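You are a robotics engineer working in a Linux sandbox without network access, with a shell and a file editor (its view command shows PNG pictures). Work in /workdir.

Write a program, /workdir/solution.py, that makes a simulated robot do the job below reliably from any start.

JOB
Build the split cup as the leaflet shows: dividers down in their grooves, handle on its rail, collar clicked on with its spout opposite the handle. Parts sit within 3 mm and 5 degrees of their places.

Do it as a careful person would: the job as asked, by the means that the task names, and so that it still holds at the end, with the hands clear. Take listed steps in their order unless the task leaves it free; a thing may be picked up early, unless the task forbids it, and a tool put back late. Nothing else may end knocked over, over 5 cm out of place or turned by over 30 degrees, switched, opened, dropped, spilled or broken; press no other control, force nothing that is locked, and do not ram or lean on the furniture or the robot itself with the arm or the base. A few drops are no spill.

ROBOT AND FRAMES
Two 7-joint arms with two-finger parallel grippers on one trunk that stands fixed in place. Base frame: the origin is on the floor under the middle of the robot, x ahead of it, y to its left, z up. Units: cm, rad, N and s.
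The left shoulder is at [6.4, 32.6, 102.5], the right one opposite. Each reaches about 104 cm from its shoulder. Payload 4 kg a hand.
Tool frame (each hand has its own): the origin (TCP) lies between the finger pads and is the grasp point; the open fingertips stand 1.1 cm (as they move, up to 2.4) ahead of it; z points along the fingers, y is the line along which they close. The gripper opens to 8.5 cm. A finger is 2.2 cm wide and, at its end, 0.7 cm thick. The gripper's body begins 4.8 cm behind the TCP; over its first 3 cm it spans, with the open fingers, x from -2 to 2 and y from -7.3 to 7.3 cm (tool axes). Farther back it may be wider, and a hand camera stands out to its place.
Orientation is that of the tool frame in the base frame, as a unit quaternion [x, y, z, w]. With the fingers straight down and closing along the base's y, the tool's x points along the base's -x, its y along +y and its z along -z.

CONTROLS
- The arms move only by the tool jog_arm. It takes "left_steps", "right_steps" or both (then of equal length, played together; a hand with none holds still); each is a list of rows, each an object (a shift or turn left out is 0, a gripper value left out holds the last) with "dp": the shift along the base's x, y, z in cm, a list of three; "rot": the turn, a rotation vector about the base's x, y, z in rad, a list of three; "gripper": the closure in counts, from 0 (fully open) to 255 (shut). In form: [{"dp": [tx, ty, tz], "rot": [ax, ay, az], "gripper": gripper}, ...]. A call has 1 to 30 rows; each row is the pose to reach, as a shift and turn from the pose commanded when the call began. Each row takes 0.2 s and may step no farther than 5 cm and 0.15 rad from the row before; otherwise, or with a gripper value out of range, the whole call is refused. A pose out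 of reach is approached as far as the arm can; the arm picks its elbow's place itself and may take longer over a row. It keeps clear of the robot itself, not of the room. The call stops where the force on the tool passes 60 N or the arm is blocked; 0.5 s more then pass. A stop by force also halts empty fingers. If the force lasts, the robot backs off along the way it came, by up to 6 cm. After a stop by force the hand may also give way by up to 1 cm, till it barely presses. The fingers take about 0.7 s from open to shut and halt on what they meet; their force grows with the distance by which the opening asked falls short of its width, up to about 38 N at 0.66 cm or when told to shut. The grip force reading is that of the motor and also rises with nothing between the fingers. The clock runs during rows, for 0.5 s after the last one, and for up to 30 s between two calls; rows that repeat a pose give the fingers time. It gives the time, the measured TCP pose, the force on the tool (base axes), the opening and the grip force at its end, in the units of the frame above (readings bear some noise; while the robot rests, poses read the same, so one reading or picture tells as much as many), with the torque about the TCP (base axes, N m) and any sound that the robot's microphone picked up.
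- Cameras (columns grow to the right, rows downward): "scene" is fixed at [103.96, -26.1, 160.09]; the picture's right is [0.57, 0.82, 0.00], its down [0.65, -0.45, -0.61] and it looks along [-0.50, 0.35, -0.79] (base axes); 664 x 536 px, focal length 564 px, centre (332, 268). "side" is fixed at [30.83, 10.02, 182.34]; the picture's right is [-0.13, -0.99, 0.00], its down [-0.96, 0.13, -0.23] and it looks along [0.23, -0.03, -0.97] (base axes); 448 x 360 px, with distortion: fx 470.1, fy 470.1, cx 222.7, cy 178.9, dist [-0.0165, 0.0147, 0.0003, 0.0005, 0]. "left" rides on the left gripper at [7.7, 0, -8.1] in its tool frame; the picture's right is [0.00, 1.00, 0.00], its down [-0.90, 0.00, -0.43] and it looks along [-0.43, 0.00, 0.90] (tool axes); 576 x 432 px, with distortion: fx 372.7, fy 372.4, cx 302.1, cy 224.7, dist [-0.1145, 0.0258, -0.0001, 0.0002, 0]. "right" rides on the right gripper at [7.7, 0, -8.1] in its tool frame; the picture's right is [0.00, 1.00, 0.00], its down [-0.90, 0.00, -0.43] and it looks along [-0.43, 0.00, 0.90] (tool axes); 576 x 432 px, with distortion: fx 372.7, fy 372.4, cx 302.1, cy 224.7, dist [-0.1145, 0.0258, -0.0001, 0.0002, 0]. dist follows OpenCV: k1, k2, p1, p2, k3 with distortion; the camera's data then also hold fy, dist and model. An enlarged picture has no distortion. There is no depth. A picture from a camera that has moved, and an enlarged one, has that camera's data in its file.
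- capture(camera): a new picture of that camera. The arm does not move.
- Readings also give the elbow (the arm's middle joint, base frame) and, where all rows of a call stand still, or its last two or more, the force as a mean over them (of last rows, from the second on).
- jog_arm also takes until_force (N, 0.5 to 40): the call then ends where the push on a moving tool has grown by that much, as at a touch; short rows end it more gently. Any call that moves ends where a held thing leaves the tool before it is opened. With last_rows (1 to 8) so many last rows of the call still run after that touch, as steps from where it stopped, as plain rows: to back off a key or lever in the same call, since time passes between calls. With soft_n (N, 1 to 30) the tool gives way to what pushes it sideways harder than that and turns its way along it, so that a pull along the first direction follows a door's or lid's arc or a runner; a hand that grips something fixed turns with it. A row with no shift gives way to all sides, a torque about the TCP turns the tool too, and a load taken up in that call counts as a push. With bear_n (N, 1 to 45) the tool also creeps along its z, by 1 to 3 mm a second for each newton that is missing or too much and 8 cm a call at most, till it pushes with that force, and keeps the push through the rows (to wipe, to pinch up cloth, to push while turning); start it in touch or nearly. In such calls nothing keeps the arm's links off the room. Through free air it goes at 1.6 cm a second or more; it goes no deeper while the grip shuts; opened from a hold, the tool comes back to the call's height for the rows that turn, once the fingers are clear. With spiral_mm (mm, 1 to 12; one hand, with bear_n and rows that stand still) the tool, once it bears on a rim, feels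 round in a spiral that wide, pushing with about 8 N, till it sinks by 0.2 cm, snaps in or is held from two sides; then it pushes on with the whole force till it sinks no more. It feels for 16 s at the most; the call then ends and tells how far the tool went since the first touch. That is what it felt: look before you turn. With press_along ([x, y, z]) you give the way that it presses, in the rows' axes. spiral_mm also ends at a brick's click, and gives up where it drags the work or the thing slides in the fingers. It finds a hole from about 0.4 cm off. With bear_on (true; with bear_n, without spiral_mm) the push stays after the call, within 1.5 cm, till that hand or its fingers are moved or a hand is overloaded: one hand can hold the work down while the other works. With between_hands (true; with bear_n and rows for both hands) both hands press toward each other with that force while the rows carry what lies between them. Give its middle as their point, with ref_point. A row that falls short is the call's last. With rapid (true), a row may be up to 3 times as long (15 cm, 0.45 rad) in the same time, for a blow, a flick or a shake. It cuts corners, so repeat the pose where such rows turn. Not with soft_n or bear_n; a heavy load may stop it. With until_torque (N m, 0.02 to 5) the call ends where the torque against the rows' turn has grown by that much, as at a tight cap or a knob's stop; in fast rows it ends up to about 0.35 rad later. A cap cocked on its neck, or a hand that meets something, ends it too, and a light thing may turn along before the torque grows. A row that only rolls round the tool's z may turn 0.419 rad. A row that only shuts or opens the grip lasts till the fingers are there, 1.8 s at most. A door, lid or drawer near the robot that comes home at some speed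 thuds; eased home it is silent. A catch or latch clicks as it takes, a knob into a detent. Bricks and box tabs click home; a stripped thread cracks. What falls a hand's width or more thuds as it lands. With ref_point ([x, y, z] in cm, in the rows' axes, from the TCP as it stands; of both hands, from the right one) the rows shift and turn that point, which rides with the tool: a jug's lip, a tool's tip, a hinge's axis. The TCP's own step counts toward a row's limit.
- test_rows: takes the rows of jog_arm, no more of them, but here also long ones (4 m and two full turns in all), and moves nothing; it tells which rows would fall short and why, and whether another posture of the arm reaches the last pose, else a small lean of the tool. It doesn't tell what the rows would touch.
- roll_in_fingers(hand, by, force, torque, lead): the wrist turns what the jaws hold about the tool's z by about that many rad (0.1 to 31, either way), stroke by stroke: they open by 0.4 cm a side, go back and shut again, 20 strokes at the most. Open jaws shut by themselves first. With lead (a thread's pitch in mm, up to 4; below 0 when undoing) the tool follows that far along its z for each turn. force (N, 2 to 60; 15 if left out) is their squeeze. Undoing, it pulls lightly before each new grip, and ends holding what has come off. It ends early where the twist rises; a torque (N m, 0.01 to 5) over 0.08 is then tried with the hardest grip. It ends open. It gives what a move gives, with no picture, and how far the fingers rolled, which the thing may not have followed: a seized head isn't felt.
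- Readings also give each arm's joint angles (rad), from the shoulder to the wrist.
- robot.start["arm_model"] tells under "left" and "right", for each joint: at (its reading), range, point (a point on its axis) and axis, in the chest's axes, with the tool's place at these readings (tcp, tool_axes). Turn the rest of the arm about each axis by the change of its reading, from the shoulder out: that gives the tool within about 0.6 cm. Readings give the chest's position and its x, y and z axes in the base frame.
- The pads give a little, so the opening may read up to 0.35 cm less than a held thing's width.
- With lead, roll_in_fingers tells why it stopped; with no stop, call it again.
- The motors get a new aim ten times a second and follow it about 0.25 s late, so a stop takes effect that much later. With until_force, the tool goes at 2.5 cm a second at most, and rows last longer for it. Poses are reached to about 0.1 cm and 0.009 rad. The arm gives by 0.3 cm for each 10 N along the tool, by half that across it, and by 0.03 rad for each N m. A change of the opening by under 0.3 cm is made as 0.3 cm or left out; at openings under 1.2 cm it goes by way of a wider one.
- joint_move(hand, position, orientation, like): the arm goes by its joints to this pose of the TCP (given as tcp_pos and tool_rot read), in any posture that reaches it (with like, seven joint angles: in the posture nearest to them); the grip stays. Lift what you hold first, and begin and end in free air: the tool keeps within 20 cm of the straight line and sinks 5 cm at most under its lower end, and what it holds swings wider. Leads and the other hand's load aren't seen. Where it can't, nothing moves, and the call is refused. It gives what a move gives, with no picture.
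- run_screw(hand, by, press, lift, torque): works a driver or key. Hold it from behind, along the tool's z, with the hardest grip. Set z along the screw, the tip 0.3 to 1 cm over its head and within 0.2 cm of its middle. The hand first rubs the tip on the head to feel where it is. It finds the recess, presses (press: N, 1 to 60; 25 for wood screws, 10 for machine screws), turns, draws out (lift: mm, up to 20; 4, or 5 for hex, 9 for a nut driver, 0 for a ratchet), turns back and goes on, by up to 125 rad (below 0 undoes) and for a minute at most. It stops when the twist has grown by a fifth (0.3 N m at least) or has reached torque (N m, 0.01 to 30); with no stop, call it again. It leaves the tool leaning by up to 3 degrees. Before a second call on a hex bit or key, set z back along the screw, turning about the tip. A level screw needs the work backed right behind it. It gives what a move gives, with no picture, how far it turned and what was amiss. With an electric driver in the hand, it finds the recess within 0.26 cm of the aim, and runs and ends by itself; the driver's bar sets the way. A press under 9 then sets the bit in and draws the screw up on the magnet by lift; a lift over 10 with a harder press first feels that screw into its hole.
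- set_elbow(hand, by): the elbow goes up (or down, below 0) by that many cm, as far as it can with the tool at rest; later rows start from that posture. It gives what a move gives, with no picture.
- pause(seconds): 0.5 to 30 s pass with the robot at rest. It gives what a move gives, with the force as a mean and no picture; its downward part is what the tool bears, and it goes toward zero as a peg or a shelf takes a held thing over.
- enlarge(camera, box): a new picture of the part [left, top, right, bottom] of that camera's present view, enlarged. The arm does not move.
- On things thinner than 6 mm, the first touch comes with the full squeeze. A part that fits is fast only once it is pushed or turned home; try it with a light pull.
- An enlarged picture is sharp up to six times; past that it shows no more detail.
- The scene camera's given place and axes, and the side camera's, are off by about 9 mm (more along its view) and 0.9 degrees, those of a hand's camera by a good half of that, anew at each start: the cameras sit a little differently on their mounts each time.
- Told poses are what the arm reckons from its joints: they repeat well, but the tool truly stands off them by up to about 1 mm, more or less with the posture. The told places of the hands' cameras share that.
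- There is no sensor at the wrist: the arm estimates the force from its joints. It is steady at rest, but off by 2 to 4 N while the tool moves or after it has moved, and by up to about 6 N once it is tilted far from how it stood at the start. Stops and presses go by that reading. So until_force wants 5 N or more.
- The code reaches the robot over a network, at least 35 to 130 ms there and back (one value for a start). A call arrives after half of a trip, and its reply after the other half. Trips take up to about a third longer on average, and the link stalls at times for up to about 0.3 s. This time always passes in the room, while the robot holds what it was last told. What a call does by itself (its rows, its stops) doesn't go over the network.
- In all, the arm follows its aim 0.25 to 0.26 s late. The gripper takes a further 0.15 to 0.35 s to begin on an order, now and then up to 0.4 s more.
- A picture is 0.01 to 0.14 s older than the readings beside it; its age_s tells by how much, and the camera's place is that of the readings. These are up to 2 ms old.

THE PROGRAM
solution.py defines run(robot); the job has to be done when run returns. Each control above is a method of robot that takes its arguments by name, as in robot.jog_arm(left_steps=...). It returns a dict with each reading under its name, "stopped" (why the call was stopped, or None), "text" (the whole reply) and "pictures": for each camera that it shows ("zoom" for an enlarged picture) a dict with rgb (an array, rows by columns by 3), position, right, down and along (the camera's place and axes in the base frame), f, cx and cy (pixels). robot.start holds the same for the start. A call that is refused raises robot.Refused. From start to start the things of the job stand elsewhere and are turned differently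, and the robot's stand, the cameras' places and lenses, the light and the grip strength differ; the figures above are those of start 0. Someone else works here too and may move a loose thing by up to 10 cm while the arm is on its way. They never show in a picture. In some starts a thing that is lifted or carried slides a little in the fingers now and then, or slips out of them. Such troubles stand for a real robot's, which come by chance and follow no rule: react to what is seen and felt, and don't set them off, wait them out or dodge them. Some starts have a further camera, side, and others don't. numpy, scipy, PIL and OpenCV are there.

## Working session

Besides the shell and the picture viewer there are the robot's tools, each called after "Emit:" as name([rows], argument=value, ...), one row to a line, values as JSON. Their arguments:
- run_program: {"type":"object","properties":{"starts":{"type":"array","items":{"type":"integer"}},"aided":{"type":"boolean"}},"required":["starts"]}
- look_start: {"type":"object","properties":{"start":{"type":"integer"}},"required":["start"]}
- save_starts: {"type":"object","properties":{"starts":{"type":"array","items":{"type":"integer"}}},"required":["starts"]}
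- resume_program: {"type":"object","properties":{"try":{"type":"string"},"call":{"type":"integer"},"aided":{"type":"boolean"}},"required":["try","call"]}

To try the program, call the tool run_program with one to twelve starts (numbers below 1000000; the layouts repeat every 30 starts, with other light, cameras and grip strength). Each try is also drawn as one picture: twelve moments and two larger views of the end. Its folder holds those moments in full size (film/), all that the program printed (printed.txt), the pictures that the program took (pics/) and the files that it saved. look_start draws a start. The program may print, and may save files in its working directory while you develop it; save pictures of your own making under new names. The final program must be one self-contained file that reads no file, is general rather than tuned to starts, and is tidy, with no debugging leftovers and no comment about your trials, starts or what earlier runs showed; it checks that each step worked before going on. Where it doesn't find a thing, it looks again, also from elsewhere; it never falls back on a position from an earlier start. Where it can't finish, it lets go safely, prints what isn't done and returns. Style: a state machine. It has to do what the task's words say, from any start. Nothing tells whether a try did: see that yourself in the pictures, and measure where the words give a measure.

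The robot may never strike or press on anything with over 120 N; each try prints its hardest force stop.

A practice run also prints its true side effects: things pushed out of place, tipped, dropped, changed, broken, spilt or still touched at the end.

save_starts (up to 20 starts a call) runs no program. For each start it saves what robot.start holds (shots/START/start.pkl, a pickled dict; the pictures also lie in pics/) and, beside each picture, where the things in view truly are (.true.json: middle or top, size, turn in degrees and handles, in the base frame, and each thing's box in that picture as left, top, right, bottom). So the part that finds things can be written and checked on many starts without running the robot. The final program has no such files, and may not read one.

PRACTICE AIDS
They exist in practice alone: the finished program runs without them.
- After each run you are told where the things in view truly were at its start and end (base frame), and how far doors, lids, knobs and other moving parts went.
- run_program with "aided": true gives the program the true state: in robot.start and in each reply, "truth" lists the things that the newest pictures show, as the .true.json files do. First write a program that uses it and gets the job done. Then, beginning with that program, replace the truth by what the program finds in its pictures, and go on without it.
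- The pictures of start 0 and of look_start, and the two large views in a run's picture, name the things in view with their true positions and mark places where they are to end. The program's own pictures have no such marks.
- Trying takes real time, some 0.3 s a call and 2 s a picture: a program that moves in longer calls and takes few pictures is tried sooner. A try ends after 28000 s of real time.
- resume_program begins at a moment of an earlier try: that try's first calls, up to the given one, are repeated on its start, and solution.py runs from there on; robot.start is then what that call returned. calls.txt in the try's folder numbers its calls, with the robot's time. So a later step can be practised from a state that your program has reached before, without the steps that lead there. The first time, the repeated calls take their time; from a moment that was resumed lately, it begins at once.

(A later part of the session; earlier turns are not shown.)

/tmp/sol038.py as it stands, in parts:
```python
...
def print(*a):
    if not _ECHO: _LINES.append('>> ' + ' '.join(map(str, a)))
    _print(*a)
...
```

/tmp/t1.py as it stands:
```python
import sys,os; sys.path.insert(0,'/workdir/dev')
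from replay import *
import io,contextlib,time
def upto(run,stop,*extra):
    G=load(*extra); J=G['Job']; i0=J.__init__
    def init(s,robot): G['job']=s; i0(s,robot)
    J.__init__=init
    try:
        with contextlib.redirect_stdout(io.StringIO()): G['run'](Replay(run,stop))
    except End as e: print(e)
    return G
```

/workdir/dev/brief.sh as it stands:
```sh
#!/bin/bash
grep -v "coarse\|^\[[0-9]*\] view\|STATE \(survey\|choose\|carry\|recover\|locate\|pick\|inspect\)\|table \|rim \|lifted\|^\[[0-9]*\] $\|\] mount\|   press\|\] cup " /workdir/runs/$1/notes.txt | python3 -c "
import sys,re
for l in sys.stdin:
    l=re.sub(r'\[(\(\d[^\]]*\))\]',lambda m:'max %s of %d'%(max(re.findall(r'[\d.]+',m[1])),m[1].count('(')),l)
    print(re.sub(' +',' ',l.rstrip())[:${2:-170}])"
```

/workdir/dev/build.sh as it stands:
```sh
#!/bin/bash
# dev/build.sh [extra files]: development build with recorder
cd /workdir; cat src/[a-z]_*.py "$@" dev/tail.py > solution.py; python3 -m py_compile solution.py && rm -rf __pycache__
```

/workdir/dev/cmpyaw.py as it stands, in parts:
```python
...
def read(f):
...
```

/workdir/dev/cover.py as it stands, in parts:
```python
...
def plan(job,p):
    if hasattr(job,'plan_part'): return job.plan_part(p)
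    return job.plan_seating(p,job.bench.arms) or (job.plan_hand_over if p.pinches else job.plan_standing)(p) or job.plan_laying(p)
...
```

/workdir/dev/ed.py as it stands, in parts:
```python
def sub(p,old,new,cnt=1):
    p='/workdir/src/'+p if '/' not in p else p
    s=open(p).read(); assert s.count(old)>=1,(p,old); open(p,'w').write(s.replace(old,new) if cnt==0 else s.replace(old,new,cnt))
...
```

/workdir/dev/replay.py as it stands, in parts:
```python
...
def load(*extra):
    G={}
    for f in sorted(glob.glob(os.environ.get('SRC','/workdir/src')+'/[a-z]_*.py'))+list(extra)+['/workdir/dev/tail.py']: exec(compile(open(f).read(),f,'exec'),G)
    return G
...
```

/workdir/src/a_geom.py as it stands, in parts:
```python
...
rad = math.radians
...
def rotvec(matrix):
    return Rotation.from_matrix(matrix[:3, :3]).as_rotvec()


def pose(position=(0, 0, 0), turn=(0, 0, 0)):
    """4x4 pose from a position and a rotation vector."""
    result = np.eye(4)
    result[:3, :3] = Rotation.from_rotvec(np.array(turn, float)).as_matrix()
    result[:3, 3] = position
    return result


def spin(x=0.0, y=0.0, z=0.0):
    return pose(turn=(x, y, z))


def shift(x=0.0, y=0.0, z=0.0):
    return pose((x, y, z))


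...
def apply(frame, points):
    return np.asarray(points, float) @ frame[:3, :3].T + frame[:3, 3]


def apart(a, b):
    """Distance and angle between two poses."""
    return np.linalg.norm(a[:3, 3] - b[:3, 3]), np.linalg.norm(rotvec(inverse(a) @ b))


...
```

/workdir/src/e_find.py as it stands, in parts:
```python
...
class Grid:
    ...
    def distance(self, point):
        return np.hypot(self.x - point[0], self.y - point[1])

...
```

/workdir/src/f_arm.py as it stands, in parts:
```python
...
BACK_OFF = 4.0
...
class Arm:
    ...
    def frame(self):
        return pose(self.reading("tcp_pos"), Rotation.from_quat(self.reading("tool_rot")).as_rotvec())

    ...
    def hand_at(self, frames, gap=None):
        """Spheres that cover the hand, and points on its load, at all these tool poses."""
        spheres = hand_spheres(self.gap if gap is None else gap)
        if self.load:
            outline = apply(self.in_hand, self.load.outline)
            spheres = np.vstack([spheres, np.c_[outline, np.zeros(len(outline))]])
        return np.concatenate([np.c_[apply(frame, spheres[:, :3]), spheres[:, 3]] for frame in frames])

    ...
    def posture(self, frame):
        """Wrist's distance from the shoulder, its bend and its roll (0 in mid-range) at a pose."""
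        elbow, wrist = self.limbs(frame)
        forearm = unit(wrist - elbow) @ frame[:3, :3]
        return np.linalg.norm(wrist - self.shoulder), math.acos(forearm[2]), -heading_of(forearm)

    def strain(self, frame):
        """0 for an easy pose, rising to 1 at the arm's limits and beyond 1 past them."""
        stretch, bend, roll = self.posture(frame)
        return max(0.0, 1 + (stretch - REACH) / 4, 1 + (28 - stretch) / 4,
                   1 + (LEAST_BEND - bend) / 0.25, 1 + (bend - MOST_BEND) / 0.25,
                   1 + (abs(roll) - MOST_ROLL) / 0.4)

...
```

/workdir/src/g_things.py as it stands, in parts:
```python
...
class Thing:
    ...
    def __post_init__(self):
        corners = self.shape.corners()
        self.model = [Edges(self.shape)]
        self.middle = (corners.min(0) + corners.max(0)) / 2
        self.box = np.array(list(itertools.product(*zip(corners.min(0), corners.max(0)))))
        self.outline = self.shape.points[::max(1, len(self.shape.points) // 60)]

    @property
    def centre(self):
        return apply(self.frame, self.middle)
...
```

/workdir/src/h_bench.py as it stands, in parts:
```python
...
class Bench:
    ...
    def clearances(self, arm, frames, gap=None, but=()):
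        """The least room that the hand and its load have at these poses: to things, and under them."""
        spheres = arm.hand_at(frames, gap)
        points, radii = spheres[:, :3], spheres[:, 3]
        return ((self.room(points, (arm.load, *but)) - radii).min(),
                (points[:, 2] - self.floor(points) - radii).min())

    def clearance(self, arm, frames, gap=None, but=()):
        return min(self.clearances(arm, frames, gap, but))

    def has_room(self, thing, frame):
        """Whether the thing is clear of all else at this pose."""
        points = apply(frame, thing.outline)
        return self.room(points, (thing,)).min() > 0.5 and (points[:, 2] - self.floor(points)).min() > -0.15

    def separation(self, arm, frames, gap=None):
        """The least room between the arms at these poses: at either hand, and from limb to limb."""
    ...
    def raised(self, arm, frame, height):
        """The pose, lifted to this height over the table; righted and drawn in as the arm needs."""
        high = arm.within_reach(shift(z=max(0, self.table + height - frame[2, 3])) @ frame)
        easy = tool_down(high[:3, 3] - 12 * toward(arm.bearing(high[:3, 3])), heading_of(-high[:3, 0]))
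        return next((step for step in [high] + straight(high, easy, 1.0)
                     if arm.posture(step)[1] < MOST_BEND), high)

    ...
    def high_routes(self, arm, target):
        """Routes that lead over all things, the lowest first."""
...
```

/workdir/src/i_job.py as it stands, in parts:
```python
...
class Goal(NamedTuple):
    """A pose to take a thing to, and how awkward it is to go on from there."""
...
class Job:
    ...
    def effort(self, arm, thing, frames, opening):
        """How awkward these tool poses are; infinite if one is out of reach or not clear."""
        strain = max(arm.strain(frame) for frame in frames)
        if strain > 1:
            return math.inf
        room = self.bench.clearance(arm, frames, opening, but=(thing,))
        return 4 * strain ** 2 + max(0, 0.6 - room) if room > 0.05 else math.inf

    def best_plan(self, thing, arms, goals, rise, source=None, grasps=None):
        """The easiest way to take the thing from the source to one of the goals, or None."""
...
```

```bash
cd /workdir/dev && cat > /tmp/t3.py <<'E'
exec(open('/tmp/t1.py').read())
G=upto('052_start0',50,'/workdir/dev/resume.py'); globals().update(G)
b=job.bench; part=job.thing; arm=job.plan.arm
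target=part.frame@job.plan.grasp.frame@shift(z=-BACK_OFF)
print(np.round(arm.posture(arm.aim),2),np.round(arm.posture(target),2),arm.strain(target),target.round(2))
for route in list(b.high_routes(arm,target)):
    route = [y for x, y in itertools.pairwise([arm.aim, *route]) if max(apart(x, y)) > 0.01]
    legs=arm.legs(route,1.5)
    P=np.array([arm.posture(f) for l in legs for f in l])
    print([np.round([*b.clearances(arm,l),b.separation(arm,l)[0]],1).tolist() for l in legs],'bend',P[:,1].min().round(2))
for a in b.arms:
  for gs,nm in ((part.grasps,'tab'),(part.pinches,'pinch'),(part.plucks,'pluck')):
    ok=[g for g in gs if job.best_plan(part,[a],[Goal(part.frame)],0,grasps=[g])]
    print(a.name,nm,len(ok),[np.round(a.posture(part.frame@g.frame),1).tolist() for g in ok[:12]])
E
python3 /tmp/t3.py
```

```text
end
[63.7   1.38  2.04] [31.41  0.62  0.01] 0.14652763995798335 [[-0.68  0.    0.73 59.39]
 [ 0.    1.   -0.   31.71]
 [-0.73 -0.   -0.68 84.23]
 [ 0.    0.    0.    1.  ]]
[[9.3, 17.2, 59.8], [3.8, 5.4, 61.0]] bend 0.04
[[9.8, 20.2, 60.8], [8.7, 17.6, 61.1], [9.2, 17.2, 61.0], [3.8, 5.4, 61.0]] bend 0.06
[[11.0, 21.3, 60.2], [13.9, 21.5, 59.8], [3.8, 5.4, 61.0]] bend 0.04
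[[11.0, 21.3, 60.2], [16.4, 23.6, 60.5], [17.1, 23.6, 60.7], [22.6, 23.2, 61.3], [3.8, 5.4, 61.0]] bend 0.04
[[11.2, 21.5, 59.9], [20.0, 27.5, 59.8], [3.8, 5.4, 61.0]] bend 0.04
[[11.2, 21.5, 59.9], [19.4, 29.6, 60.2], [20.1, 29.6, 60.4], [25.6, 29.2, 61.7], [3.8, 5.4, 61.0]] bend 0.04
[[11.0, 21.3, 60.2], [17.7, 21.6, 57.6], [30.1, 27.6, 58.1], [22.7, 23.2, 61.3], [3.8, 5.4, 61.0]] bend 0.04
[[11.0, 21.3, 60.2], [17.7, 21.4, 56.1], [39.8, 28.5, 56.3], [22.7, 23.2, 60.1], [3.8, 5.4, 61.0]] bend 0.04
left tab 0 []
left pinch 7 [[34.2, 0.6, 0.0], [36.1, 0.6, -0.2], [33.8, 0.7, 0.0], [35.8, 0.7, -0.2], [33.6, 0.9, -0.1], [34.6, 0.6, 0.0], [36.5, 0.6, -0.3]]
left pluck 14 [[34.2, 0.6, 0.0], [36.1, 0.6, -0.2], [33.8, 0.7, 0.0], [35.8, 0.7, -0.2], [33.6, 0.9, -0.1], [34.6, 0.6, 0.0], [36.5, 0.6, -0.3], [36.5, 0.6, 2.8], [31.6, 0.9, 0.0], [33.8, 0.9, -0.1], [35.1, 0.5, 0.0], [36.9, 0.5, -0.4]]
right tab 0 []
right pinch 3 [[72.2, 1.1, -1.6], [71.7, 1.1, 1.8], [72.3, 1.1, -1.6]]
right pluck 16 [[71.7, 1.1, 1.8], [72.2, 1.1, -1.6], [72.2, 1.1, 1.6], [71.7, 1.1, 1.8], [72.2, 1.0, 1.6], [71.6, 1.1, 1.8], [72.3, 1.1, -1.6], [72.3, 1.1, 1.5], [71.6, 1.1, -1.4], [71.6, 1.1, 1.8], [72.4, 1.1, -1.6], [72.4, 1.1, 1.5]]
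```

```bash
cd /workdir/dev && cat >> /tmp/t3.py <<'E'
for swing in (50,-50,70,-70):
    hi=b.raised(arm,target,26)
    via=pose(hi[:3,3],rotvec(spin(z=rad(swing))@hi))
    route=[b.raised(arm,arm.aim,26),via,hi,target]
    route = [y for x, y in itertools.pairwise([arm.aim, *route]) if max(apart(x, y)) > 0.01]
    legs=arm.legs(route,1.5)
    P=np.array([arm.posture(f) for l in legs for f in l])
    print(swing,[np.round([*b.clearances(arm,l),b.separation(arm,l)[0]],1).tolist() for l in legs],'bend',P[:,1].min().round(2),'roll',np.unwrap(P[:,2])[::4].round(1),P[:,0].min())
E
python3 /tmp/t3.py | tail -8
```

```text
left pluck 14 [[34.2, 0.6, 0.0], [36.1, 0.6, -0.2], [33.8, 0.7, 0.0], [35.8, 0.7, -0.2], [33.6, 0.9, -0.1], [34.6, 0.6, 0.0], [36.5, 0.6, -0.3], [36.5, 0.6, 2.8], [31.6, 0.9, 0.0], [33.8, 0.9, -0.1], [35.1, 0.5, 0.0], [36.9, 0.5, -0.4]]
right tab 0 []
right pinch 3 [[72.2, 1.1, -1.6], [71.7, 1.1, 1.8], [72.3, 1.1, -1.6]]
right pluck 16 [[71.7, 1.1, 1.8], [72.2, 1.1, -1.6], [72.2, 1.1, 1.6], [71.7, 1.1, 1.8], [72.2, 1.0, 1.6], [71.6, 1.1, 1.8], [72.3, 1.1, -1.6], [72.3, 1.1, 1.5], [71.6, 1.1, -1.4], [71.6, 1.1, 1.8], [72.4, 1.1, -1.6], [72.4, 1.1, 1.5]]
50 [[11.0, 21.3, 60.2], [16.9, 20.9, 45.2], [20.6, 23.2, 47.1], [3.8, 5.4, 61.0]] bend 0.04 roll [2.  1.9 1.4 1.5 2.4 0.1 0.  0. ] 31.41388944016806
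-50 [[11.0, 21.3, 60.2], [12.8, 19.2, 60.2], [13.0, 18.6, 60.2], [3.8, 5.4, 61.0]] bend 0.04 roll [ 2.   1.8  1.4  1.   0.6  0.2 -0.2 -0.5 -0.9 -1.2 -0.9 -0.4  0.1  0.6  1.1  1.6  2.1  2.6  3.   3.3  2.8  0.2  0.1  0. ] 31.41388944016806
70 [[11.0, 21.3, 60.2], [12.8, 20.8, 43.3], [13.4, 23.2, 44.3], [3.8, 5.4, 61.0]] bend 0.04 roll [2.  1.8 1.3 1.4 1.8 1.1 0.1 0. ] 31.41388944016806
-70 [[11.0, 21.3, 60.2], [12.4, 19.2, 60.2], [12.8, 18.7, 60.7], [3.8, 5.4, 61.0]] bend 0.04 roll [ 2.   1.8  1.4  1.   0.6  0.2 -0.2 -0.6 -1.  -0.9 -0.4  0.1  0.6  1.1  1.6  2.1  2.6  3.   3.4  2.4  0.1  0.   0. ] 31.41388944016806
```

```bash
cd /workdir/dev && python3 - <<'E'
from ed import *
sub('g_things.py','''        self.outline = self.shape.points[::max(1, len(self.shape.points) // 60)]
''','''        self.outline = self.shape.points[::max(1, len(self.shape.points) // 60)]
        cells = self.middle + list(itertools.product(range(-5, 6), repeat=3))
        self.bulk = np.vstack([self.outline, cells[self.shape.distance(cells) < 0]])
''')
sub('f_arm.py','''            outline = apply(self.in_hand, self.load.outline)
            spheres = np.vstack([spheres, np.c_[outline, np.zeros(len(outline))]])
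''','''            points = apply(self.in_hand, self.load.bulk)
            spheres = np.vstack([spheres, np.c_[points, np.zeros(len(points))]])
''')
sub('h_bench.py','''        points = apply(frame, thing.outline)
        return self.room(points, (thing,)).min() > 0.5 and''','''        points = apply(frame, thing.bulk)
        return self.room(points, (thing,)).min() > 1.2 and''')
sub('i_job.py','''        room = self.bench.clearance(arm, frames, opening, but=(thing,))
        return''','''        beside, under = self.bench.clearances(arm, frames, opening, but=(thing,))
        room = min(beside, under + 0.15)  # the fingertips may graze the table
        return''')
sub('i_job.py','''        beside, under = self.bench.clearances(arm, frames, opening, but=(thing,))
        room = min(beside, under''','''        around, under = self.bench.clearances(arm, frames, opening, but=(thing,))
        room = min(around, under''')
E
cat flow.py | head -90; cat flowstat.py; ls /tmp/*.txt | tail -20
```

```text
"""python3 flow.py OUT STEP OFFSET IN...: runs the state machine kinematically from each rest pose, with perfect sight."""
from cover import *
import re
Job,Bench,Arm=G['Job'],G['Bench'],G['Arm']
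def limits(a,f):
    s,b,r=a.posture(f); return s<73.3 and b<2.03 and abs(r)<3.04
def test_rows(s,**k):
    (h,rows),=k.items(); a=s.arms[h[:-6]]; f0=a.frame
    for row in rows:
        f=pose(turn=row['rot'])@f0; f[:3,3]=f0[:3,3]+row['dp']
        if not limits(a,f): return {'text':'short'}
    return {'text':'every row is in reach'}
Fake.test_rows=test_rows
def joint_move(s,hand,position,orientation,like):
    s.untangled=True; raise Refused('no way')
Fake.joint_move=joint_move
_jog=Fake.jog_arm
def jog(s,**k):
    for h in('left','right'):
        a=s.arms[h]; f0=a.frame
        for i,row in enumerate(k.get(h+'_steps',[])):
            f=pose(turn=row.get('rot',(0,0,0)))@f0; f[:3,3]=f0[:3,3]+row.get('dp',0)
            if 'dp' in row and not limits(a,f):
                r=_jog(s,**{h+'_steps':k[h+'_steps'][:i] or [{}]}); return {**r,'text':'out of reach'}
    return _jog(s,**k)
Fake.jog_arm=jog
Bench.view=lambda *a,**k:None
Job.confirm=lambda *a:None
Job.measure_held=lambda *a:None
Job.measure_loose=lambda *a:True
Job.sight_cup=lambda *a:None
def inspect(s): return s.choose
Job.inspect=inspect
_feel=Arm.feel
def feel(s,t,force,pace=0.5):
    if pace==0.15: return True
    return _feel(s,t,force,pace)
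Arm.feel=feel
_grip=Arm.grip
def grip(s,gap):
    pl=CUR[0].plan if CUR else None
    if pl and pl.arm is s and sys._getframe(1).f_code.co_name=='close_fingers': gap=max(gap,pl.grasp.width)
    _grip(s,gap)
Arm.grip=grip; CUR=[]
def flow(job,p):
    CUR[:]=[job]
    state,trail=job.locate,[]; job.R.untangled=False
    costs=[(g,g.cost) for g in (*p.grasps,*p.pinches,*p.plucks,*job.cup.grasps,*[g for d in job.bench.dividers for g in d.grasps])]
    try:
        while state.__name__!='insert':
            if state.__name__ in('drag','set_down','hand_over','align'): trail.append(state.__name__)
            if len(trail)>5: return trail+['LOOP']
            state=state()
    except G['Setback'] as e: trail.append('FAIL '+state.__name__+': '+re.sub(r'\[.*|teal |pink |left |right ','',str(e)))
    finally:
        for g,c in costs: g.cost=c
        p.missed=None
    return trail
if __name__=='__main__':
    R=sum((pickle.load(open(f,'rb')) for f in sys.argv[4:]),[])[int(sys.argv[3])::int(sys.argv[2])]; out=[]
    for r in R:
        if os.environ.get('ONLY') and not re.search(os.environ['ONLY'],r['kind']): continue
        job,p=setup(r); t0=time.time()
        if p.centre[2]<75: continue
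        r['kind']='>'.join(flow(job,p)); r['time']=time.time()-t0; out.append(r); pickle.dump(out,open(sys.argv[1],'wb'))
import pickle,sys,collections,numpy as np
R=sum((pickle.load(open(f,'rb')) for f in sys.argv[1:]),[])
for name,ks in(('div',range(4)),('handle',[4]),('collar',[5])):
    S=[r for r in R if r['k'] in ks]; print(name,len(S))
    for k,v in collections.Counter(r['kind'] for r in S).most_common(): print(f"   {v:4d} {100*v/len(S):5.1f}% {np.mean([r['time'] for r in S if r['kind']==k]):5.1f}s {k}")
/tmp/a.txt
/tmp/b.txt
/tmp/c1.txt
/tmp/c2.txt
/tmp/r.txt
/tmp/rs_new.txt
/tmp/rs_new0.txt
/tmp/rs_new1.txt
/tmp/rs_old.txt
/tmp/rs_old0.txt
/tmp/rs_old1.txt
/tmp/w0.txt
/tmp/w1.txt
```

```bash
cd /workdir/dev && sed -i 's/p.missed=None/p.missed=()/' flow.py && ls -lt /tmp/ph | head; python3 -c "
import pickle;print(len(pickle.load(open('/tmp/ph/b0.pkl','rb'))))"; export OMP_NUM_THREADS=1 OPENBLAS_NUM_THREADS=1; (timeout 560 python3 flow.py /tmp/ph/q0.pkl 4 0 /tmp/ph/b0.pkl >/dev/null 2>/tmp/q0.err &); timeout 560 python3 flow.py /tmp/ph/q1.pkl 4 1 /tmp/ph/b0.pkl >/dev/null 2>/tmp/q1.err; tail -3 /tmp/q?.err; python3 flowstat.py /tmp/ph/q0.pkl /tmp/ph/q1.pkl
```

```text
total 2572
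-rw-r--r-- 1 agent agent  19342 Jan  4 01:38 f0.pkl
-rw-r--r-- 1 agent agent  27906 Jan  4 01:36 f1.pkl
-rw-r--r-- 1 agent agent 134744 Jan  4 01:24 c0.pkl
-rw-r--r-- 1 agent agent 134078 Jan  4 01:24 c1.pkl
-rw-r--r-- 1 agent agent   2859 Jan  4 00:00 h0.pkl
-rw-r--r-- 1 agent agent    701 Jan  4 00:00 h1.pkl
-rw-r--r-- 1 agent agent  41601 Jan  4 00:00 g1.pkl
-rw-r--r-- 1 agent agent  41414 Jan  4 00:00 g0.pkl
-rw-r--r-- 1 agent agent 136133 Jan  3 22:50 d0.pkl
2220tail: option used in invalid context -- 3
Traceback (most recent call last):
  File "/workdir/dev/flowstat.py", line 2, in <module>
    R=sum((pickle.load(open(f,'rb')) for f in sys.argv[1:]),[])
  File "/workdir/dev/flowstat.py", line 2, in <genexpr>
    R=sum((pickle.load(open(f,'rb')) for f in sys.argv[1:]),[])
                       ~~~~^^^^^^^^
FileNotFoundError: [Errno 2] No such file or directory: '/tmp/ph/q0.pkl'
```

```bash
cd /workdir/dev && tail -n 8 /tmp/q0.err
```

```text
    ~~~~~~~~~~~~~~~~~~~~~~~^^^^^^
  File "/workdir/src/i_job.py", line 347, in measure_neighbours
    bench.block(self.views, bench.bodies(but=(other,)))
    ~~~~~~~~~~~^^^^^^^^^^^^^^^^^^^^^^^^^^^^^^^^^^^^^^^^
  File "/workdir/src/h_bench.py", line 304, in block
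    view.blockers = view.blockers[:2] + bodies
                    ^^^^^^^^^^^^^
AttributeError: 'NoneType' object has no attribute 'blockers'
```

```bash
cd /workdir/dev && sed -i 's/^Job.measure_held=lambda \*a:None/Job.measure_held=Job.measure_neighbours=lambda *a:None/' flow.py; export OMP_NUM_THREADS=1 OPENBLAS_NUM_THREADS=1; (timeout 560 python3 flow.py /tmp/ph/q0.pkl 11 0 /tmp/ph/b0.pkl >/dev/null 2>/tmp/q0.err &); timeout 560 python3 flow.py /tmp/ph/q1.pkl 11 5 /tmp/ph/b0.pkl >/dev/null 2>/tmp/q1.err; tail -n 3 /tmp/q?.err; python3 flowstat.py /tmp/ph/q0.pkl /tmp/ph/q1.pkl
```

```text
==> /tmp/q0.err <==

==> /tmp/q1.err <==
div 184
     77  41.8%   7.6s hand_over>align
     72  39.1%   2.1s align
     21  11.4%   8.9s drag>hand_over>align
      5   2.7%   4.7s drag>align
      3   1.6%   5.3s FAIL locate: the divider cannot be taken as it lies
      2   1.1%   1.6s FAIL approach: joint_move was refused: no way
      1   0.5%  13.0s set_down>hand_over>align
      1   0.5%  12.7s drag>set_down>hand_over>align
      1   0.5%   8.0s align>FAIL align: no clear way for the arm to 
      1   0.5%   4.3s drag>FAIL approach: joint_move was refused: no way
handle 36
     21  58.3%   2.2s set_down>align
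     10  27.8%   0.6s align
      3   8.3%   7.0s drag>set_down>align
      1   2.8%   5.1s drag>align
      1   2.8%  19.9s drag>set_down>FAIL locate: joint_move was refused: no way
collar 0
```

```bash
cd /workdir && cp -r src bak/src_q && python3 dev/tidy.py; dev/build.sh && echo built
```

```text
long 1111 111 """Grasps of a fallen divider from foot to shoulder, over its tab's ed
long 1143 116 for x, z, closing, width in ((1.65, 2.5, (1, 0, 0), 4.2), (1.65, 2.5, 
long 1146 116 ends += grasps_at((1.65 - 1.4 * k, 0, 2.5), (0, 1, 0), (k, 0, 0), 1.84
long 1367 111 low = itertools.islice(clear(self.low_routes(arm, target) if arm.load 
long 1620 114 rest, grid = shift(z=bench.table) @ collar.seat, Grid(self.cup.centre 
long 1945 114 plan = bench.has_room(part, frame) and self.best_plan(part, bench.arms
2256 lines
built
```

Emit:
run_program(starts=[103,104,105,106,107,108,109,110,111,112,113,114])

```text
start 103: the program ran to its end; ended at 739 s after 474 calls; force stops 0; side effects: none; picture: runs/053_start103/film.png
truly, at the start (base frame, cm): white split cup middle [69.6, -0.1, 80.2], turned -97.0 degrees; narrow pink divider middle [61.7, 31.6, 82.2], turned -90.0 degrees; wide teal divider middle [61.7, 20.0, 82.2], turned -90.0 degrees; wide teal divider middle [70.2, 31.6, 82.2], turned -90.0 degrees; narrow pink divider middle [70.2, 20.0, 82.2], turned -90.0 degrees; purple cup handle middle [58.9, -8.6, 79.4], turned -98.0 degrees; grey spout collar middle [63.0, -26.1, 78.2], turned -175.0 degrees; cup parts board middle [67.2, -20.5, 76.4], turned -90.0 degrees
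truly, at the end (base frame, cm): white split cup middle [66.1, 2.9, 80.2], turned -116.0 degrees; narrow pink divider middle [68.7, 2.3, 81.7], turned -116.0 degrees; wide teal divider middle [67.1, 3.0, 81.7], turned -116.0 degrees; wide teal divider middle [65.5, 3.9, 81.7], turned -116.0 degrees; narrow pink divider middle [64.0, 4.6, 81.7], turned -116.0 degrees; purple cup handle middle [63.4, -2.6, 79.9], turned -116.0 degrees; grey spout collar middle [66.7, 4.3, 84.6], turned -115.0 degrees
truly, parts that move: kitchen scale tare button slides from 0 (shut) to 2 (open) mm: -0 at the start, -0 to -0 on the way, -0 at the end
setback in align: the collar is not seen in the fingers
the split cup is built
cpu 129

start 104: the program ran to its end; ended at 521 s after 378 calls; force stops 0; side effects: none; picture: runs/053_start104/film.png
truly, at the start (base frame, cm): white split cup middle [59.3, 9.0, 80.2], turned -62.0 degrees; narrow pink divider middle [52.2, 38.8, 82.2], turned -89.0 degrees; wide teal divider middle [52.5, 27.2, 82.2], turned -89.0 degrees; wide teal divider middle [60.7, 39.0, 82.2], turned -89.0 degrees; narrow pink divider middle [61.0, 27.4, 82.2], turned -89.0 degrees; purple cup handle middle [60.4, -13.6, 79.4], turned 140.0 degrees; grey spout collar middle [50.8, -25.7, 77.9], turned 88.0 degrees; cup parts board middle [55.8, -13.0, 76.4], turned -90.0 degrees; divider stand middle [56.4, 33.1, 77.6], turned -89.0 degrees; split cup leaflet middle [77.5, 7.0, 89.5], turned -90.0 degrees
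truly, at the end (base frame, cm): white split cup middle [54.5, 5.4, 80.2], turned -112.0 degrees; narrow pink divider middle [57.1, 5.0, 81.7], turned -112.0 degrees; wide teal divider middle [55.6, 5.6, 81.7], turned -112.0 degrees; wide teal divider middle [53.8, 6.2, 81.7], turned -112.0 degrees; narrow pink divider middle [52.3, 6.9, 81.7], turned -112.0 degrees; purple cup handle middle [52.2, -0.4, 79.9], turned -112.0 degrees; grey spout collar middle [55.0, 6.8, 84.6], turned -111.0 degrees; divider stand middle [56.4, 33.1, 77.6], turned -89.0 degrees
truly, parts that move: kitchen scale tare button slides from 0 (shut) to 2 (open) mm: -0 at the start, -0 to -0 on the way, -0 at the end
the split cup is built
cpu 77

start 105: the program ran to its end; ended at 648 s after 429 calls; force stops 0; side effects: none; picture: runs/053_start105/film.png
truly, at the start (base frame, cm): white split cup middle [63.7, 15.8, 80.2], turned 9.0 degrees; narrow pink divider middle [57.7, 46.5, 82.2], turned -94.0 degrees; wide teal divider middle [56.9, 35.0, 82.2], turned -94.0 degrees; wide teal divider middle [66.2, 45.9, 82.2], turned -94.0 degrees; narrow pink divider middle [65.4, 34.4, 82.2], turned -94.0 degrees; purple cup handle middle [53.8, 4.1, 79.4], turned -53.0 degrees; grey spout collar middle [59.4, -13.9, 78.2], turned -54.0 degrees; divider stand middle [61.3, 40.5, 77.6], turned -94.0 degrees; cup parts board middle [61.9, -6.2, 76.4], turned -91.0 degrees
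truly, at the end (base frame, cm): white split cup middle [60.5, 15.3, 80.2], turned -113.0 degrees; narrow pink divider middle [63.1, 14.8, 81.7], turned -113.0 degrees; wide teal divider middle [61.5, 15.4, 81.7], turned -113.0 degrees; wide teal divider middle [59.8, 16.2, 81.7], turned -113.0 degrees; narrow pink divider middle [58.3, 16.8, 81.7], turned -113.0 degrees; purple cup handle middle [58.0, 9.6, 79.9], turned -113.0 degrees; grey spout collar middle [61.1, 16.7, 84.6], turned -115.0 degrees; divider stand middle [61.3, 40.5, 77.6], turned -94.0 degrees
setback in pick: the pink divider has slipped out of the fingers
the split cup is built
cpu 112

start 106: the program ran to its end; ended at 536 s after 380 calls; force stops 0; side effects: none; picture: runs/053_start106/film.png
truly, at the start (base frame, cm): white split cup middle [62.4, 3.2, 80.2], turned -54.0 degrees; narrow pink divider middle [57.3, 31.0, 82.2], turned -95.0 degrees; wide teal divider middle [56.3, 19.4, 82.2], turned -95.0 degrees; wide teal divider middle [65.7, 30.3, 82.2], turned -95.0 degrees; narrow pink divider middle [64.7, 18.7, 82.2], turned -95.0 degrees; purple cup handle middle [66.7, -12.5, 79.4], turned 171.0 degrees; grey spout collar middle [58.9, -33.1, 78.1], turned 63.0 degrees; divider stand middle [60.7, 24.9, 77.6], turned -95.0 degrees; cup parts board middle [62.2, -20.5, 76.4], turned -90.0 degrees
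truly, at the end (base frame, cm): white split cup middle [60.8, -0.3, 80.2], turned -114.0 degrees; narrow pink divider middle [63.4, -0.9, 81.7], turned -114.0 degrees; wide teal divider middle [61.8, -0.2, 81.7], turned -114.0 degrees; wide teal divider middle [60.2, 0.6, 81.7], turned -114.0 degrees; narrow pink divider middle [58.6, 1.2, 81.7], turned -114.0 degrees; purple cup handle middle [58.3, -6.0, 79.9], turned -114.0 degrees; grey spout collar middle [61.4, 1.0, 84.6], turned -116.0 degrees
truly, parts that move: kitchen scale tare button slides from 0 (shut) to 2 (open) mm: -0 at the start, -0 to -0 on the way, -0 at the end
the split cup is built
cpu 80

start 107: the program ran to its end; ended at 572 s after 386 calls; force stops 0; side effects: none; picture: runs/053_start107/film.png
truly, at the start (base frame, cm): white split cup middle [68.9, 8.4, 80.2], turned 139.0 degrees; narrow pink divider middle [62.3, 38.9, 82.2], turned -91.0 degrees; wide teal divider middle [62.2, 27.3, 82.2], turned -91.0 degrees; wide teal divider middle [70.8, 38.8, 82.2], turned -91.0 degrees; narrow pink divider middle [70.7, 27.2, 82.2], turned -91.0 degrees; purple cup handle middle [63.2, -13.5, 79.4], turned -157.0 degrees; grey spout collar middle [60.6, -24.1, 78.2], turned 169.0 degrees; cup parts board middle [65.8, -17.0, 76.4], turned -90.0 degrees
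truly, at the end (base frame, cm): white split cup middle [65.5, 1.5, 80.2], turned -113.0 degrees; narrow pink divider middle [68.2, 1.0, 81.7], turned -113.0 degrees; wide teal divider middle [66.6, 1.7, 81.7], turned -113.0 degrees; wide teal divider middle [64.9, 2.4, 81.7], turned -113.0 degrees; narrow pink divider middle [63.3, 3.0, 81.7], turned -113.0 degrees; purple cup handle middle [63.1, -4.2, 79.9], turned -113.0 degrees; grey spout collar middle [66.1, 2.9, 84.6], turned -113.0 degrees
truly, parts that move: kitchen scale tare button slides from 0 (shut) to 2 (open) mm: -0 at the start, -0 to -0 on the way, -0 at the end
the split cup is built
cpu 79

start 108: the program ran to its end; ended at 590 s after 399 calls; force stops 0; side effects: none; picture: runs/053_start108/film.png
truly, at the start (base frame, cm): white split cup middle [56.4, -3.3, 80.2], turned 145.0 degrees; narrow pink divider middle [51.5, 26.2, 82.2], turned -84.0 degrees; wide teal divider middle [52.7, 14.7, 82.2], turned -84.0 degrees; wide teal divider middle [60.0, 27.1, 82.2], turned -84.0 degrees; narrow pink divider middle [61.2, 15.6, 82.2], turned -84.0 degrees; purple cup handle middle [49.2, -28.9, 79.4], turned 26.0 degrees; grey spout collar middle [64.9, -31.3, 78.2], turned -1.0 degrees; cup parts board middle [57.2, -25.5, 76.4], turned -90.0 degrees; divider stand middle [56.1, 20.9, 77.6], turned -84.0 degrees; split cup leaflet middle [77.5, -3.0, 89.5], turned -90.0 degrees
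truly, at the end (base frame, cm): white split cup middle [55.9, -1.4, 80.2], turned -112.0 degrees; narrow pink divider middle [58.5, -1.9, 81.7], turned -112.0 degrees; wide teal divider middle [57.0, -1.2, 81.7], turned -112.0 degrees; wide teal divider middle [55.3, -0.5, 81.7], turned -112.0 degrees; narrow pink divider middle [53.8, 0.1, 81.7], turned -112.0 degrees; purple cup handle middle [53.6, -7.1, 79.9], turned -112.0 degrees; grey spout collar middle [56.5, 0.0, 84.6], turned -112.0 degrees; cup parts board middle [57.2, -25.5, 76.4], turned -90.0 degrees; divider stand middle [56.1, 20.9, 77.6], turned -84.0 degrees
truly, parts that move: kitchen scale tare button slides from 0 (shut) to 2 (open) mm: -0 at the start, -0 to -0 on the way, -0 at the end
the split cup is built
cpu 90

start 109: the program ran to its end; ended at 585 s after 400 calls; force stops 0; side effects: none; picture: runs/053_start109/film.png
truly, at the start (base frame, cm): white split cup middle [62.8, 3.4, 80.2], turned -82.0 degrees; narrow pink divider middle [56.5, 31.3, 82.2], turned -87.0 degrees; wide teal divider middle [57.1, 19.7, 82.2], turned -87.0 degrees; wide teal divider middle [65.0, 31.7, 82.2], turned -87.0 degrees; narrow pink divider middle [65.6, 20.1, 82.2], turned -87.0 degrees; purple cup handle middle [69.3, -4.6, 77.0], turned -34.0 degrees; grey spout collar middle [65.4, -32.2, 78.0], turned -45.0 degrees; cup parts board middle [60.5, -19.5, 76.4], turned -92.0 degrees; divider stand middle [60.8, 25.7, 77.6], turned -87.0 degrees
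truly, at the end (base frame, cm): white split cup middle [56.6, 2.9, 80.2], turned -116.0 degrees; narrow pink divider middle [59.1, 2.3, 81.7], turned -116.0 degrees; wide teal divider middle [57.7, 3.1, 81.7], turned -116.0 degrees; wide teal divider middle [56.0, 3.9, 81.7], turned -116.0 degrees; narrow pink divider middle [54.4, 4.6, 81.7], turned -116.0 degrees; purple cup handle middle [53.8, -2.6, 79.9], turned -116.0 degrees; grey spout collar middle [57.2, 4.3, 84.6], turned -117.0 degrees; divider stand middle [60.7, 25.7, 77.6], turned -87.0 degrees
truly, parts that move: kitchen scale tare button slides from 0 (shut) to 2 (open) mm: -0 at the start, -0 to -0 on the way, -0 at the end
the split cup is built
cpu 83

start 110: the program ran to its end; ended at 543 s after 387 calls; force stops 0; side effects: none; picture: runs/053_start110/film.png
truly, at the start (base frame, cm): white split cup middle [60.9, 8.4, 80.2], turned -179.0 degrees; narrow pink divider middle [56.2, 38.1, 82.2], turned -88.0 degrees; wide teal divider middle [56.7, 26.5, 82.2], turned -88.0 degrees; wide teal divider middle [64.7, 38.5, 82.2], turned -88.0 degrees; narrow pink divider middle [65.2, 26.9, 82.2], turned -88.0 degrees; purple cup handle middle [53.9, -6.7, 79.4], turned 146.0 degrees; grey spout collar middle [55.9, -25.8, 78.0], turned 107.0 degrees; cup parts board middle [62.2, -15.5, 76.4], turned -90.0 degrees; divider stand middle [60.5, 32.5, 77.6], turned -88.0 degrees
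truly, at the end (base frame, cm): white split cup middle [59.3, 4.7, 80.2], turned -113.0 degrees; narrow pink divider middle [61.9, 4.2, 81.7], turned -113.0 degrees; wide teal divider middle [60.3, 4.8, 81.7], turned -113.0 degrees; wide teal divider middle [58.7, 5.7, 81.7], turned -113.0 degrees; narrow pink divider middle [57.1, 6.3, 81.7], turned -113.0 degrees; purple cup handle middle [56.8, -0.9, 79.9], turned -113.0 degrees; grey spout collar middle [59.9, 6.1, 84.6], turned -115.0 degrees; divider stand middle [60.5, 32.5, 77.6], turned -87.0 degrees
truly, parts that move: kitchen scale tare button slides from 0 (shut) to 2 (open) mm: -0 at the start, -0 to -0 on the way, -0 at the end
the split cup is built
cpu 76

start 111: the program ran to its end; ended at 1081 s after 673 calls; force stops 0; side effects: none; picture: runs/053_start111/film.png
truly, at the start (base frame, cm): white split cup middle [71.2, 4.9, 80.2], turned -123.0 degrees; narrow pink divider middle [68.2, 35.3, 82.2], turned -90.0 degrees; wide teal divider middle [68.2, 23.7, 82.2], turned -90.0 degrees; wide teal divider middle [76.7, 35.3, 82.2], turned -90.0 degrees; narrow pink divider middle [76.7, 23.7, 82.2], turned -90.0 degrees; purple cup handle middle [64.4, -7.2, 79.4], turned -118.0 degrees; grey spout collar middle [72.6, -24.0, 78.2], turned -90.0 degrees; cup parts board middle [70.9, -17.4, 76.4], turned -85.0 degrees
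truly, at the end (base frame, cm): white split cup middle [67.1, 1.5, 80.2], turned -115.0 degrees; narrow pink divider middle [69.7, 0.9, 81.7], turned -115.0 degrees; wide teal divider middle [66.6, 2.5, 81.7], turned -115.0 degrees; wide teal divider middle [68.2, 1.8, 81.7], turned -115.0 degrees; narrow pink divider middle [65.0, 3.1, 81.7], turned -115.0 degrees; purple cup handle middle [64.5, -4.1, 79.9], turned -115.0 degrees; grey spout collar middle [67.8, 2.9, 84.6], turned -117.0 degrees
setback in align: the teal divider has slipped out of the fingers
setback in set_down: the teal divider has slipped out of the fingers
setback in pick: the teal divider has slipped out of the fingers
setback in pick: the collar has slipped out of the fingers
the split cup is built
cpu 230

start 112: the program ran to its end; ended at 571 s after 386 calls; force stops 0; side effects: none; picture: runs/053_start112/film.png
truly, at the start (base frame, cm): white split cup middle [67.8, 17.1, 80.2], turned -27.0 degrees; narrow pink divider middle [62.8, 45.3, 82.2], turned -89.0 degrees; wide teal divider middle [63.0, 33.7, 82.2], turned -89.0 degrees; wide teal divider middle [71.3, 45.4, 82.2], turned -89.0 degrees; narrow pink divider middle [71.5, 33.8, 82.2], turned -89.0 degrees; purple cup handle middle [72.1, 2.0, 79.4], turned 35.0 degrees; grey spout collar middle [59.3, -4.7, 78.2], turned -84.0 degrees; divider stand middle [66.9, 39.5, 77.6], turned -89.0 degrees; cup parts board middle [67.2, -5.5, 76.4], turned -90.0 degrees
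truly, at the end (base frame, cm): white split cup middle [64.8, 13.6, 80.2], turned -112.0 degrees; narrow pink divider middle [67.4, 13.2, 81.7], turned -112.0 degrees; wide teal divider middle [65.8, 13.8, 81.7], turned -112.0 degrees; wide teal divider middle [64.1, 14.6, 81.7], turned -112.0 degrees; narrow pink divider middle [62.6, 15.1, 81.7], turned -112.0 degrees; purple cup handle middle [62.4, 7.9, 79.9], turned -112.0 degrees; grey spout collar middle [65.3, 15.0, 84.6], turned -112.0 degrees; divider stand middle [66.8, 39.5, 77.6], turned -89.0 degrees
truly, parts that move: kitchen scale tare button slides from 0 (shut) to 2 (open) mm: -0 at the start, -0 to -0 on the way, -0 at the end
the split cup is built
cpu 76

start 113: the program ran to its end; ended at 2228 s after 1436 calls; force stops 0; side effects: sc narrow0 on the floor; picture: runs/053_start113/film.png
truly, at the start (base frame, cm): white split cup middle [63.3, 13.2, 80.2], turned -87.0 degrees; narrow pink divider middle [56.9, 38.1, 82.2], turned -87.0 degrees; wide teal divider middle [57.6, 26.5, 82.2], turned -87.0 degrees; wide teal divider middle [65.4, 38.6, 82.2], turned -87.0 degrees; narrow pink divider middle [66.1, 27.0, 82.2], turned -87.0 degrees; purple cup handle middle [53.0, -2.7, 79.4], turned 44.0 degrees; grey spout collar middle [60.2, -14.1, 78.2], turned -150.0 degrees; cup parts board middle [61.0, -7.3, 76.4], turned -90.0 degrees; divider stand middle [61.2, 32.6, 77.6], turned -87.0 degrees
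truly, at the end (base frame, cm): white split cup middle [60.1, 11.5, 80.2], turned -115.0 degrees; narrow pink divider middle [32.6, 33.4, 0.1], turned -91.0 degrees; wide teal divider middle [61.2, 11.7, 81.7], turned -115.0 degrees; wide teal divider middle [59.5, 12.5, 81.7], turned -115.0 degrees; narrow pink divider middle [62.7, 11.0, 81.7], turned -115.0 degrees; purple cup handle middle [53.0, -2.7, 79.4], turned 44.0 degrees; grey spout collar middle [60.2, -14.1, 78.2], turned -150.0 degrees; divider stand middle [61.3, 32.6, 77.6], turned -87.0 degrees
truly, parts that move: kitchen scale tare button slides from 0 (shut) to 2 (open) mm: -0 at the start, -0 to -0 on the way, -0 at the end; spinner switch turns from -12 (shut) to 12 (open) degrees: -12 at the start, -12 to -12 on the way, -12 at the end; spinner plate turns from 0 (shut) to 360 (open) degrees: -0 at the start, -0 to -0 on the way, -0 at the end
setback in approach: the cup has been moved
setback in pick: the teal divider has slipped out of the fingers
setback in align: the pink divider has slipped out of the fingers
setback in locate: the pink divider is not where it was
setback in locate: the pink divider is not where it was
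setback in locate: the pink divider is not where it was
setback in locate: the pink divider was not found
setback in locate: the pink divider was not found
setback in locate: the pink divider was not found
setback in locate: the pink divider was not found
setback in locate: the pink divider was not found
setback in locate: the pink divider was not found
setback in locate: the pink divider was not found
setback in locate: the pink divider was not found
setback in locate: the pink divider was not found
setback in locate: the pink divider was not found
setback in locate: the pink divider was not found
setback in locate: the pink divider was not found
setback in locate: the pink divider was not found
setback in locate: the pink divider was not found
setback in locate: the pink divider was not found
setback in locate: the pink divider was not found
setback in locate: the pink divider was not found
setback in locate: the pink divider was not found
setback in locate: the pink divider is not where it was
setback in locate: the pink divider was not found
setback in locate: the pink divider was not found
setback in locate: the pink divider was not found
setback in locate: the pink divider was not found
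not done: pink divider not in place, handle not in place, collar not in place, collar not clicked on
cpu 733

start 114: the program ran to its end; ended at 625 s after 434 calls; force stops 0; side effects: none; picture: runs/053_start114/film.png
truly, at the start (base frame, cm): white split cup middle [57.1, 4.2, 80.2], turned -104.0 degrees; narrow pink divider middle [51.7, 30.8, 82.2], turned -87.0 degrees; wide teal divider middle [52.3, 19.2, 82.2], turned -87.0 degrees; wide teal divider middle [60.1, 31.2, 82.2], turned -87.0 degrees; narrow pink divider middle [60.8, 19.7, 82.2], turned -87.0 degrees; purple cup handle middle [64.5, -14.1, 79.4], turned -126.0 degrees; grey spout collar middle [50.0, -12.0, 78.1], turned 102.0 degrees; divider stand middle [56.0, 25.2, 77.6], turned -87.0 degrees; cup parts board middle [57.2, -20.5, 76.4], turned -90.0 degrees
truly, at the end (base frame, cm): white split cup middle [55.7, 3.1, 80.2], turned -115.0 degrees; narrow pink divider middle [58.3, 2.5, 81.7], turned -115.0 degrees; wide teal divider middle [56.8, 3.3, 81.7], turned -115.0 degrees; wide teal divider middle [55.1, 4.0, 81.7], turned -115.0 degrees; narrow pink divider middle [53.6, 4.7, 81.7], turned -115.0 degrees; purple cup handle middle [53.1, -2.5, 79.9], turned -115.0 degrees; grey spout collar middle [56.3, 4.5, 84.6], turned -112.0 degrees; divider stand middle [56.1, 25.2, 77.6], turned -87.0 degrees
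truly, parts that move: kitchen scale tare button slides from 0 (shut) to 2 (open) mm: -0 at the start, -0 to -0 on the way, -0 at the end
setback in align: the pink divider has slipped out of the fingers
the split cup is built
cpu 103
```

```bash
cd /workdir && bash dev/brief.sh 053_start113 200 | grep -v "route None\|inspect " | grep -n -B8 -A6 "pink divider has slipped" | head -40; cat dev/drops.py | head -40
```

```text
55-[282] loose pink divider 0.8 [57.13 38.22 76.82] yaw 93.0 tilt 0.3
56-[282] STATE approach pink divider t 391.1
57-[282] plan left 0.42 grasp t [-0. 0. 10.7] r [ 0. 180. 0.] 0.22 goal [63.18 10.82 76.41] yaw 65.5 tilt 0.0 align
58-[286] before grasp 1.0 t [-0.03 0.07 -0.03] r [0.1 0.05 0.05]
59-[289] gripped 0.23 29.0 [0.1 0.1 0.1] t [-0.01 0.02 -0.09] r [0.14 0.03 0.02]
60-[290] STATE align pink divider t 403.2
61-[291] route [[7.6, 38.2, 16.7], [11.8, 38.2, 16.7], [11.3, 21.6, 16.7], [11.3, 21.6, 25.2], [13.7, 10.8, 25.2], [13.7, 10.8, 22.2]]
62-[293] ! jog_arm ['stopped in row 9 (left hand): the held thing left the tool; the commanded pose is now the measured one']
63:>> setback in align: the pink divider has slipped out of the fingers
64-[334] loose pink divider 0.27 [64.2 13.87 87.46] yaw 75.9 tilt 53.2
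65-[334] check pink divider 0.0 t [0. 0. 0.] r [-0. -0. -0.]
66-[340] loose pink divider 0.84 [66.26 27.1 76.79] yaw 93.0 tilt 0.2
67-[340] loose pink divider 0.17 [62.15 25.73 77.71] yaw 108.9 tilt 0.3
68-[340] STATE approach pink divider t 479.3
69-[340] plan left 0.48 grasp t [ 0. 0. 10.7] r [180. 0. 0.] 0.22 goal [63.22 10.83 76.39] yaw 65.3 tilt 0.0 align
import glob,re,pickle,sys,numpy as np
NM={'teal':'wide teal divider','pink':'narrow pink divider','handle':'purple cup handle','collar':'grey spout collar'}
for d in sorted(glob.glob('/workdir/runs/0[2-9]*')):
    try: notes=open(d+'/notes.txt').read(); start,log=pickle.load(open(d+'/rec.pkl','rb'))
    except: continue
    e=re.findall(r'edge ([\d.]+)',notes)
    for m in re.finditer(r'setback in (\w+): the (\w+) [a-z ]*slipped out[^\n]*\n\[(\d+)\] STATE',notes):
        n=int(m[3]); r=next(r for _,_,r in log[:n][::-1] if isinstance(r,dict) and 't' in r)
        pl=re.findall(r'plan (left|right) \S+ grasp t \[(.*?)\]',notes[:m.start()])[-1]; arm=pl[0]
        inj='INJECTED' in notes[max(0,m.start()-300):m.start()]
        T=lambda k:[t for t in next((r['truth'] for _,_,r in log[:k][::-1] if isinstance(r,dict) and r.get('truth')),[]) if t['name']==NM[m[2]]]
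        p=np.array(r[arm+'_tcp_pos']); a=T(n); b=T(n+30)
        if not a or len(a)!=len(b): print(d[-11:],m[1],m[2],'lost', (p-(float(e[-1]),0,76)).round(1)); continue
        i=int(np.argmin([np.linalg.norm((np.array(t['centre'])-p)[:2]) for t in a])); c=np.array(b[i]['centre'])
        print(d[-11:],'inj' if inj else 'nat',m[1],m[2],'gz',pl[1].split()[2],'tcp',(p-(float(e[-1]),0,76)).round(1),'moved',(c-p)[:2].round(1),'z',round(c[2]-76,1),'tilt',b[i].get('tilt'))
```

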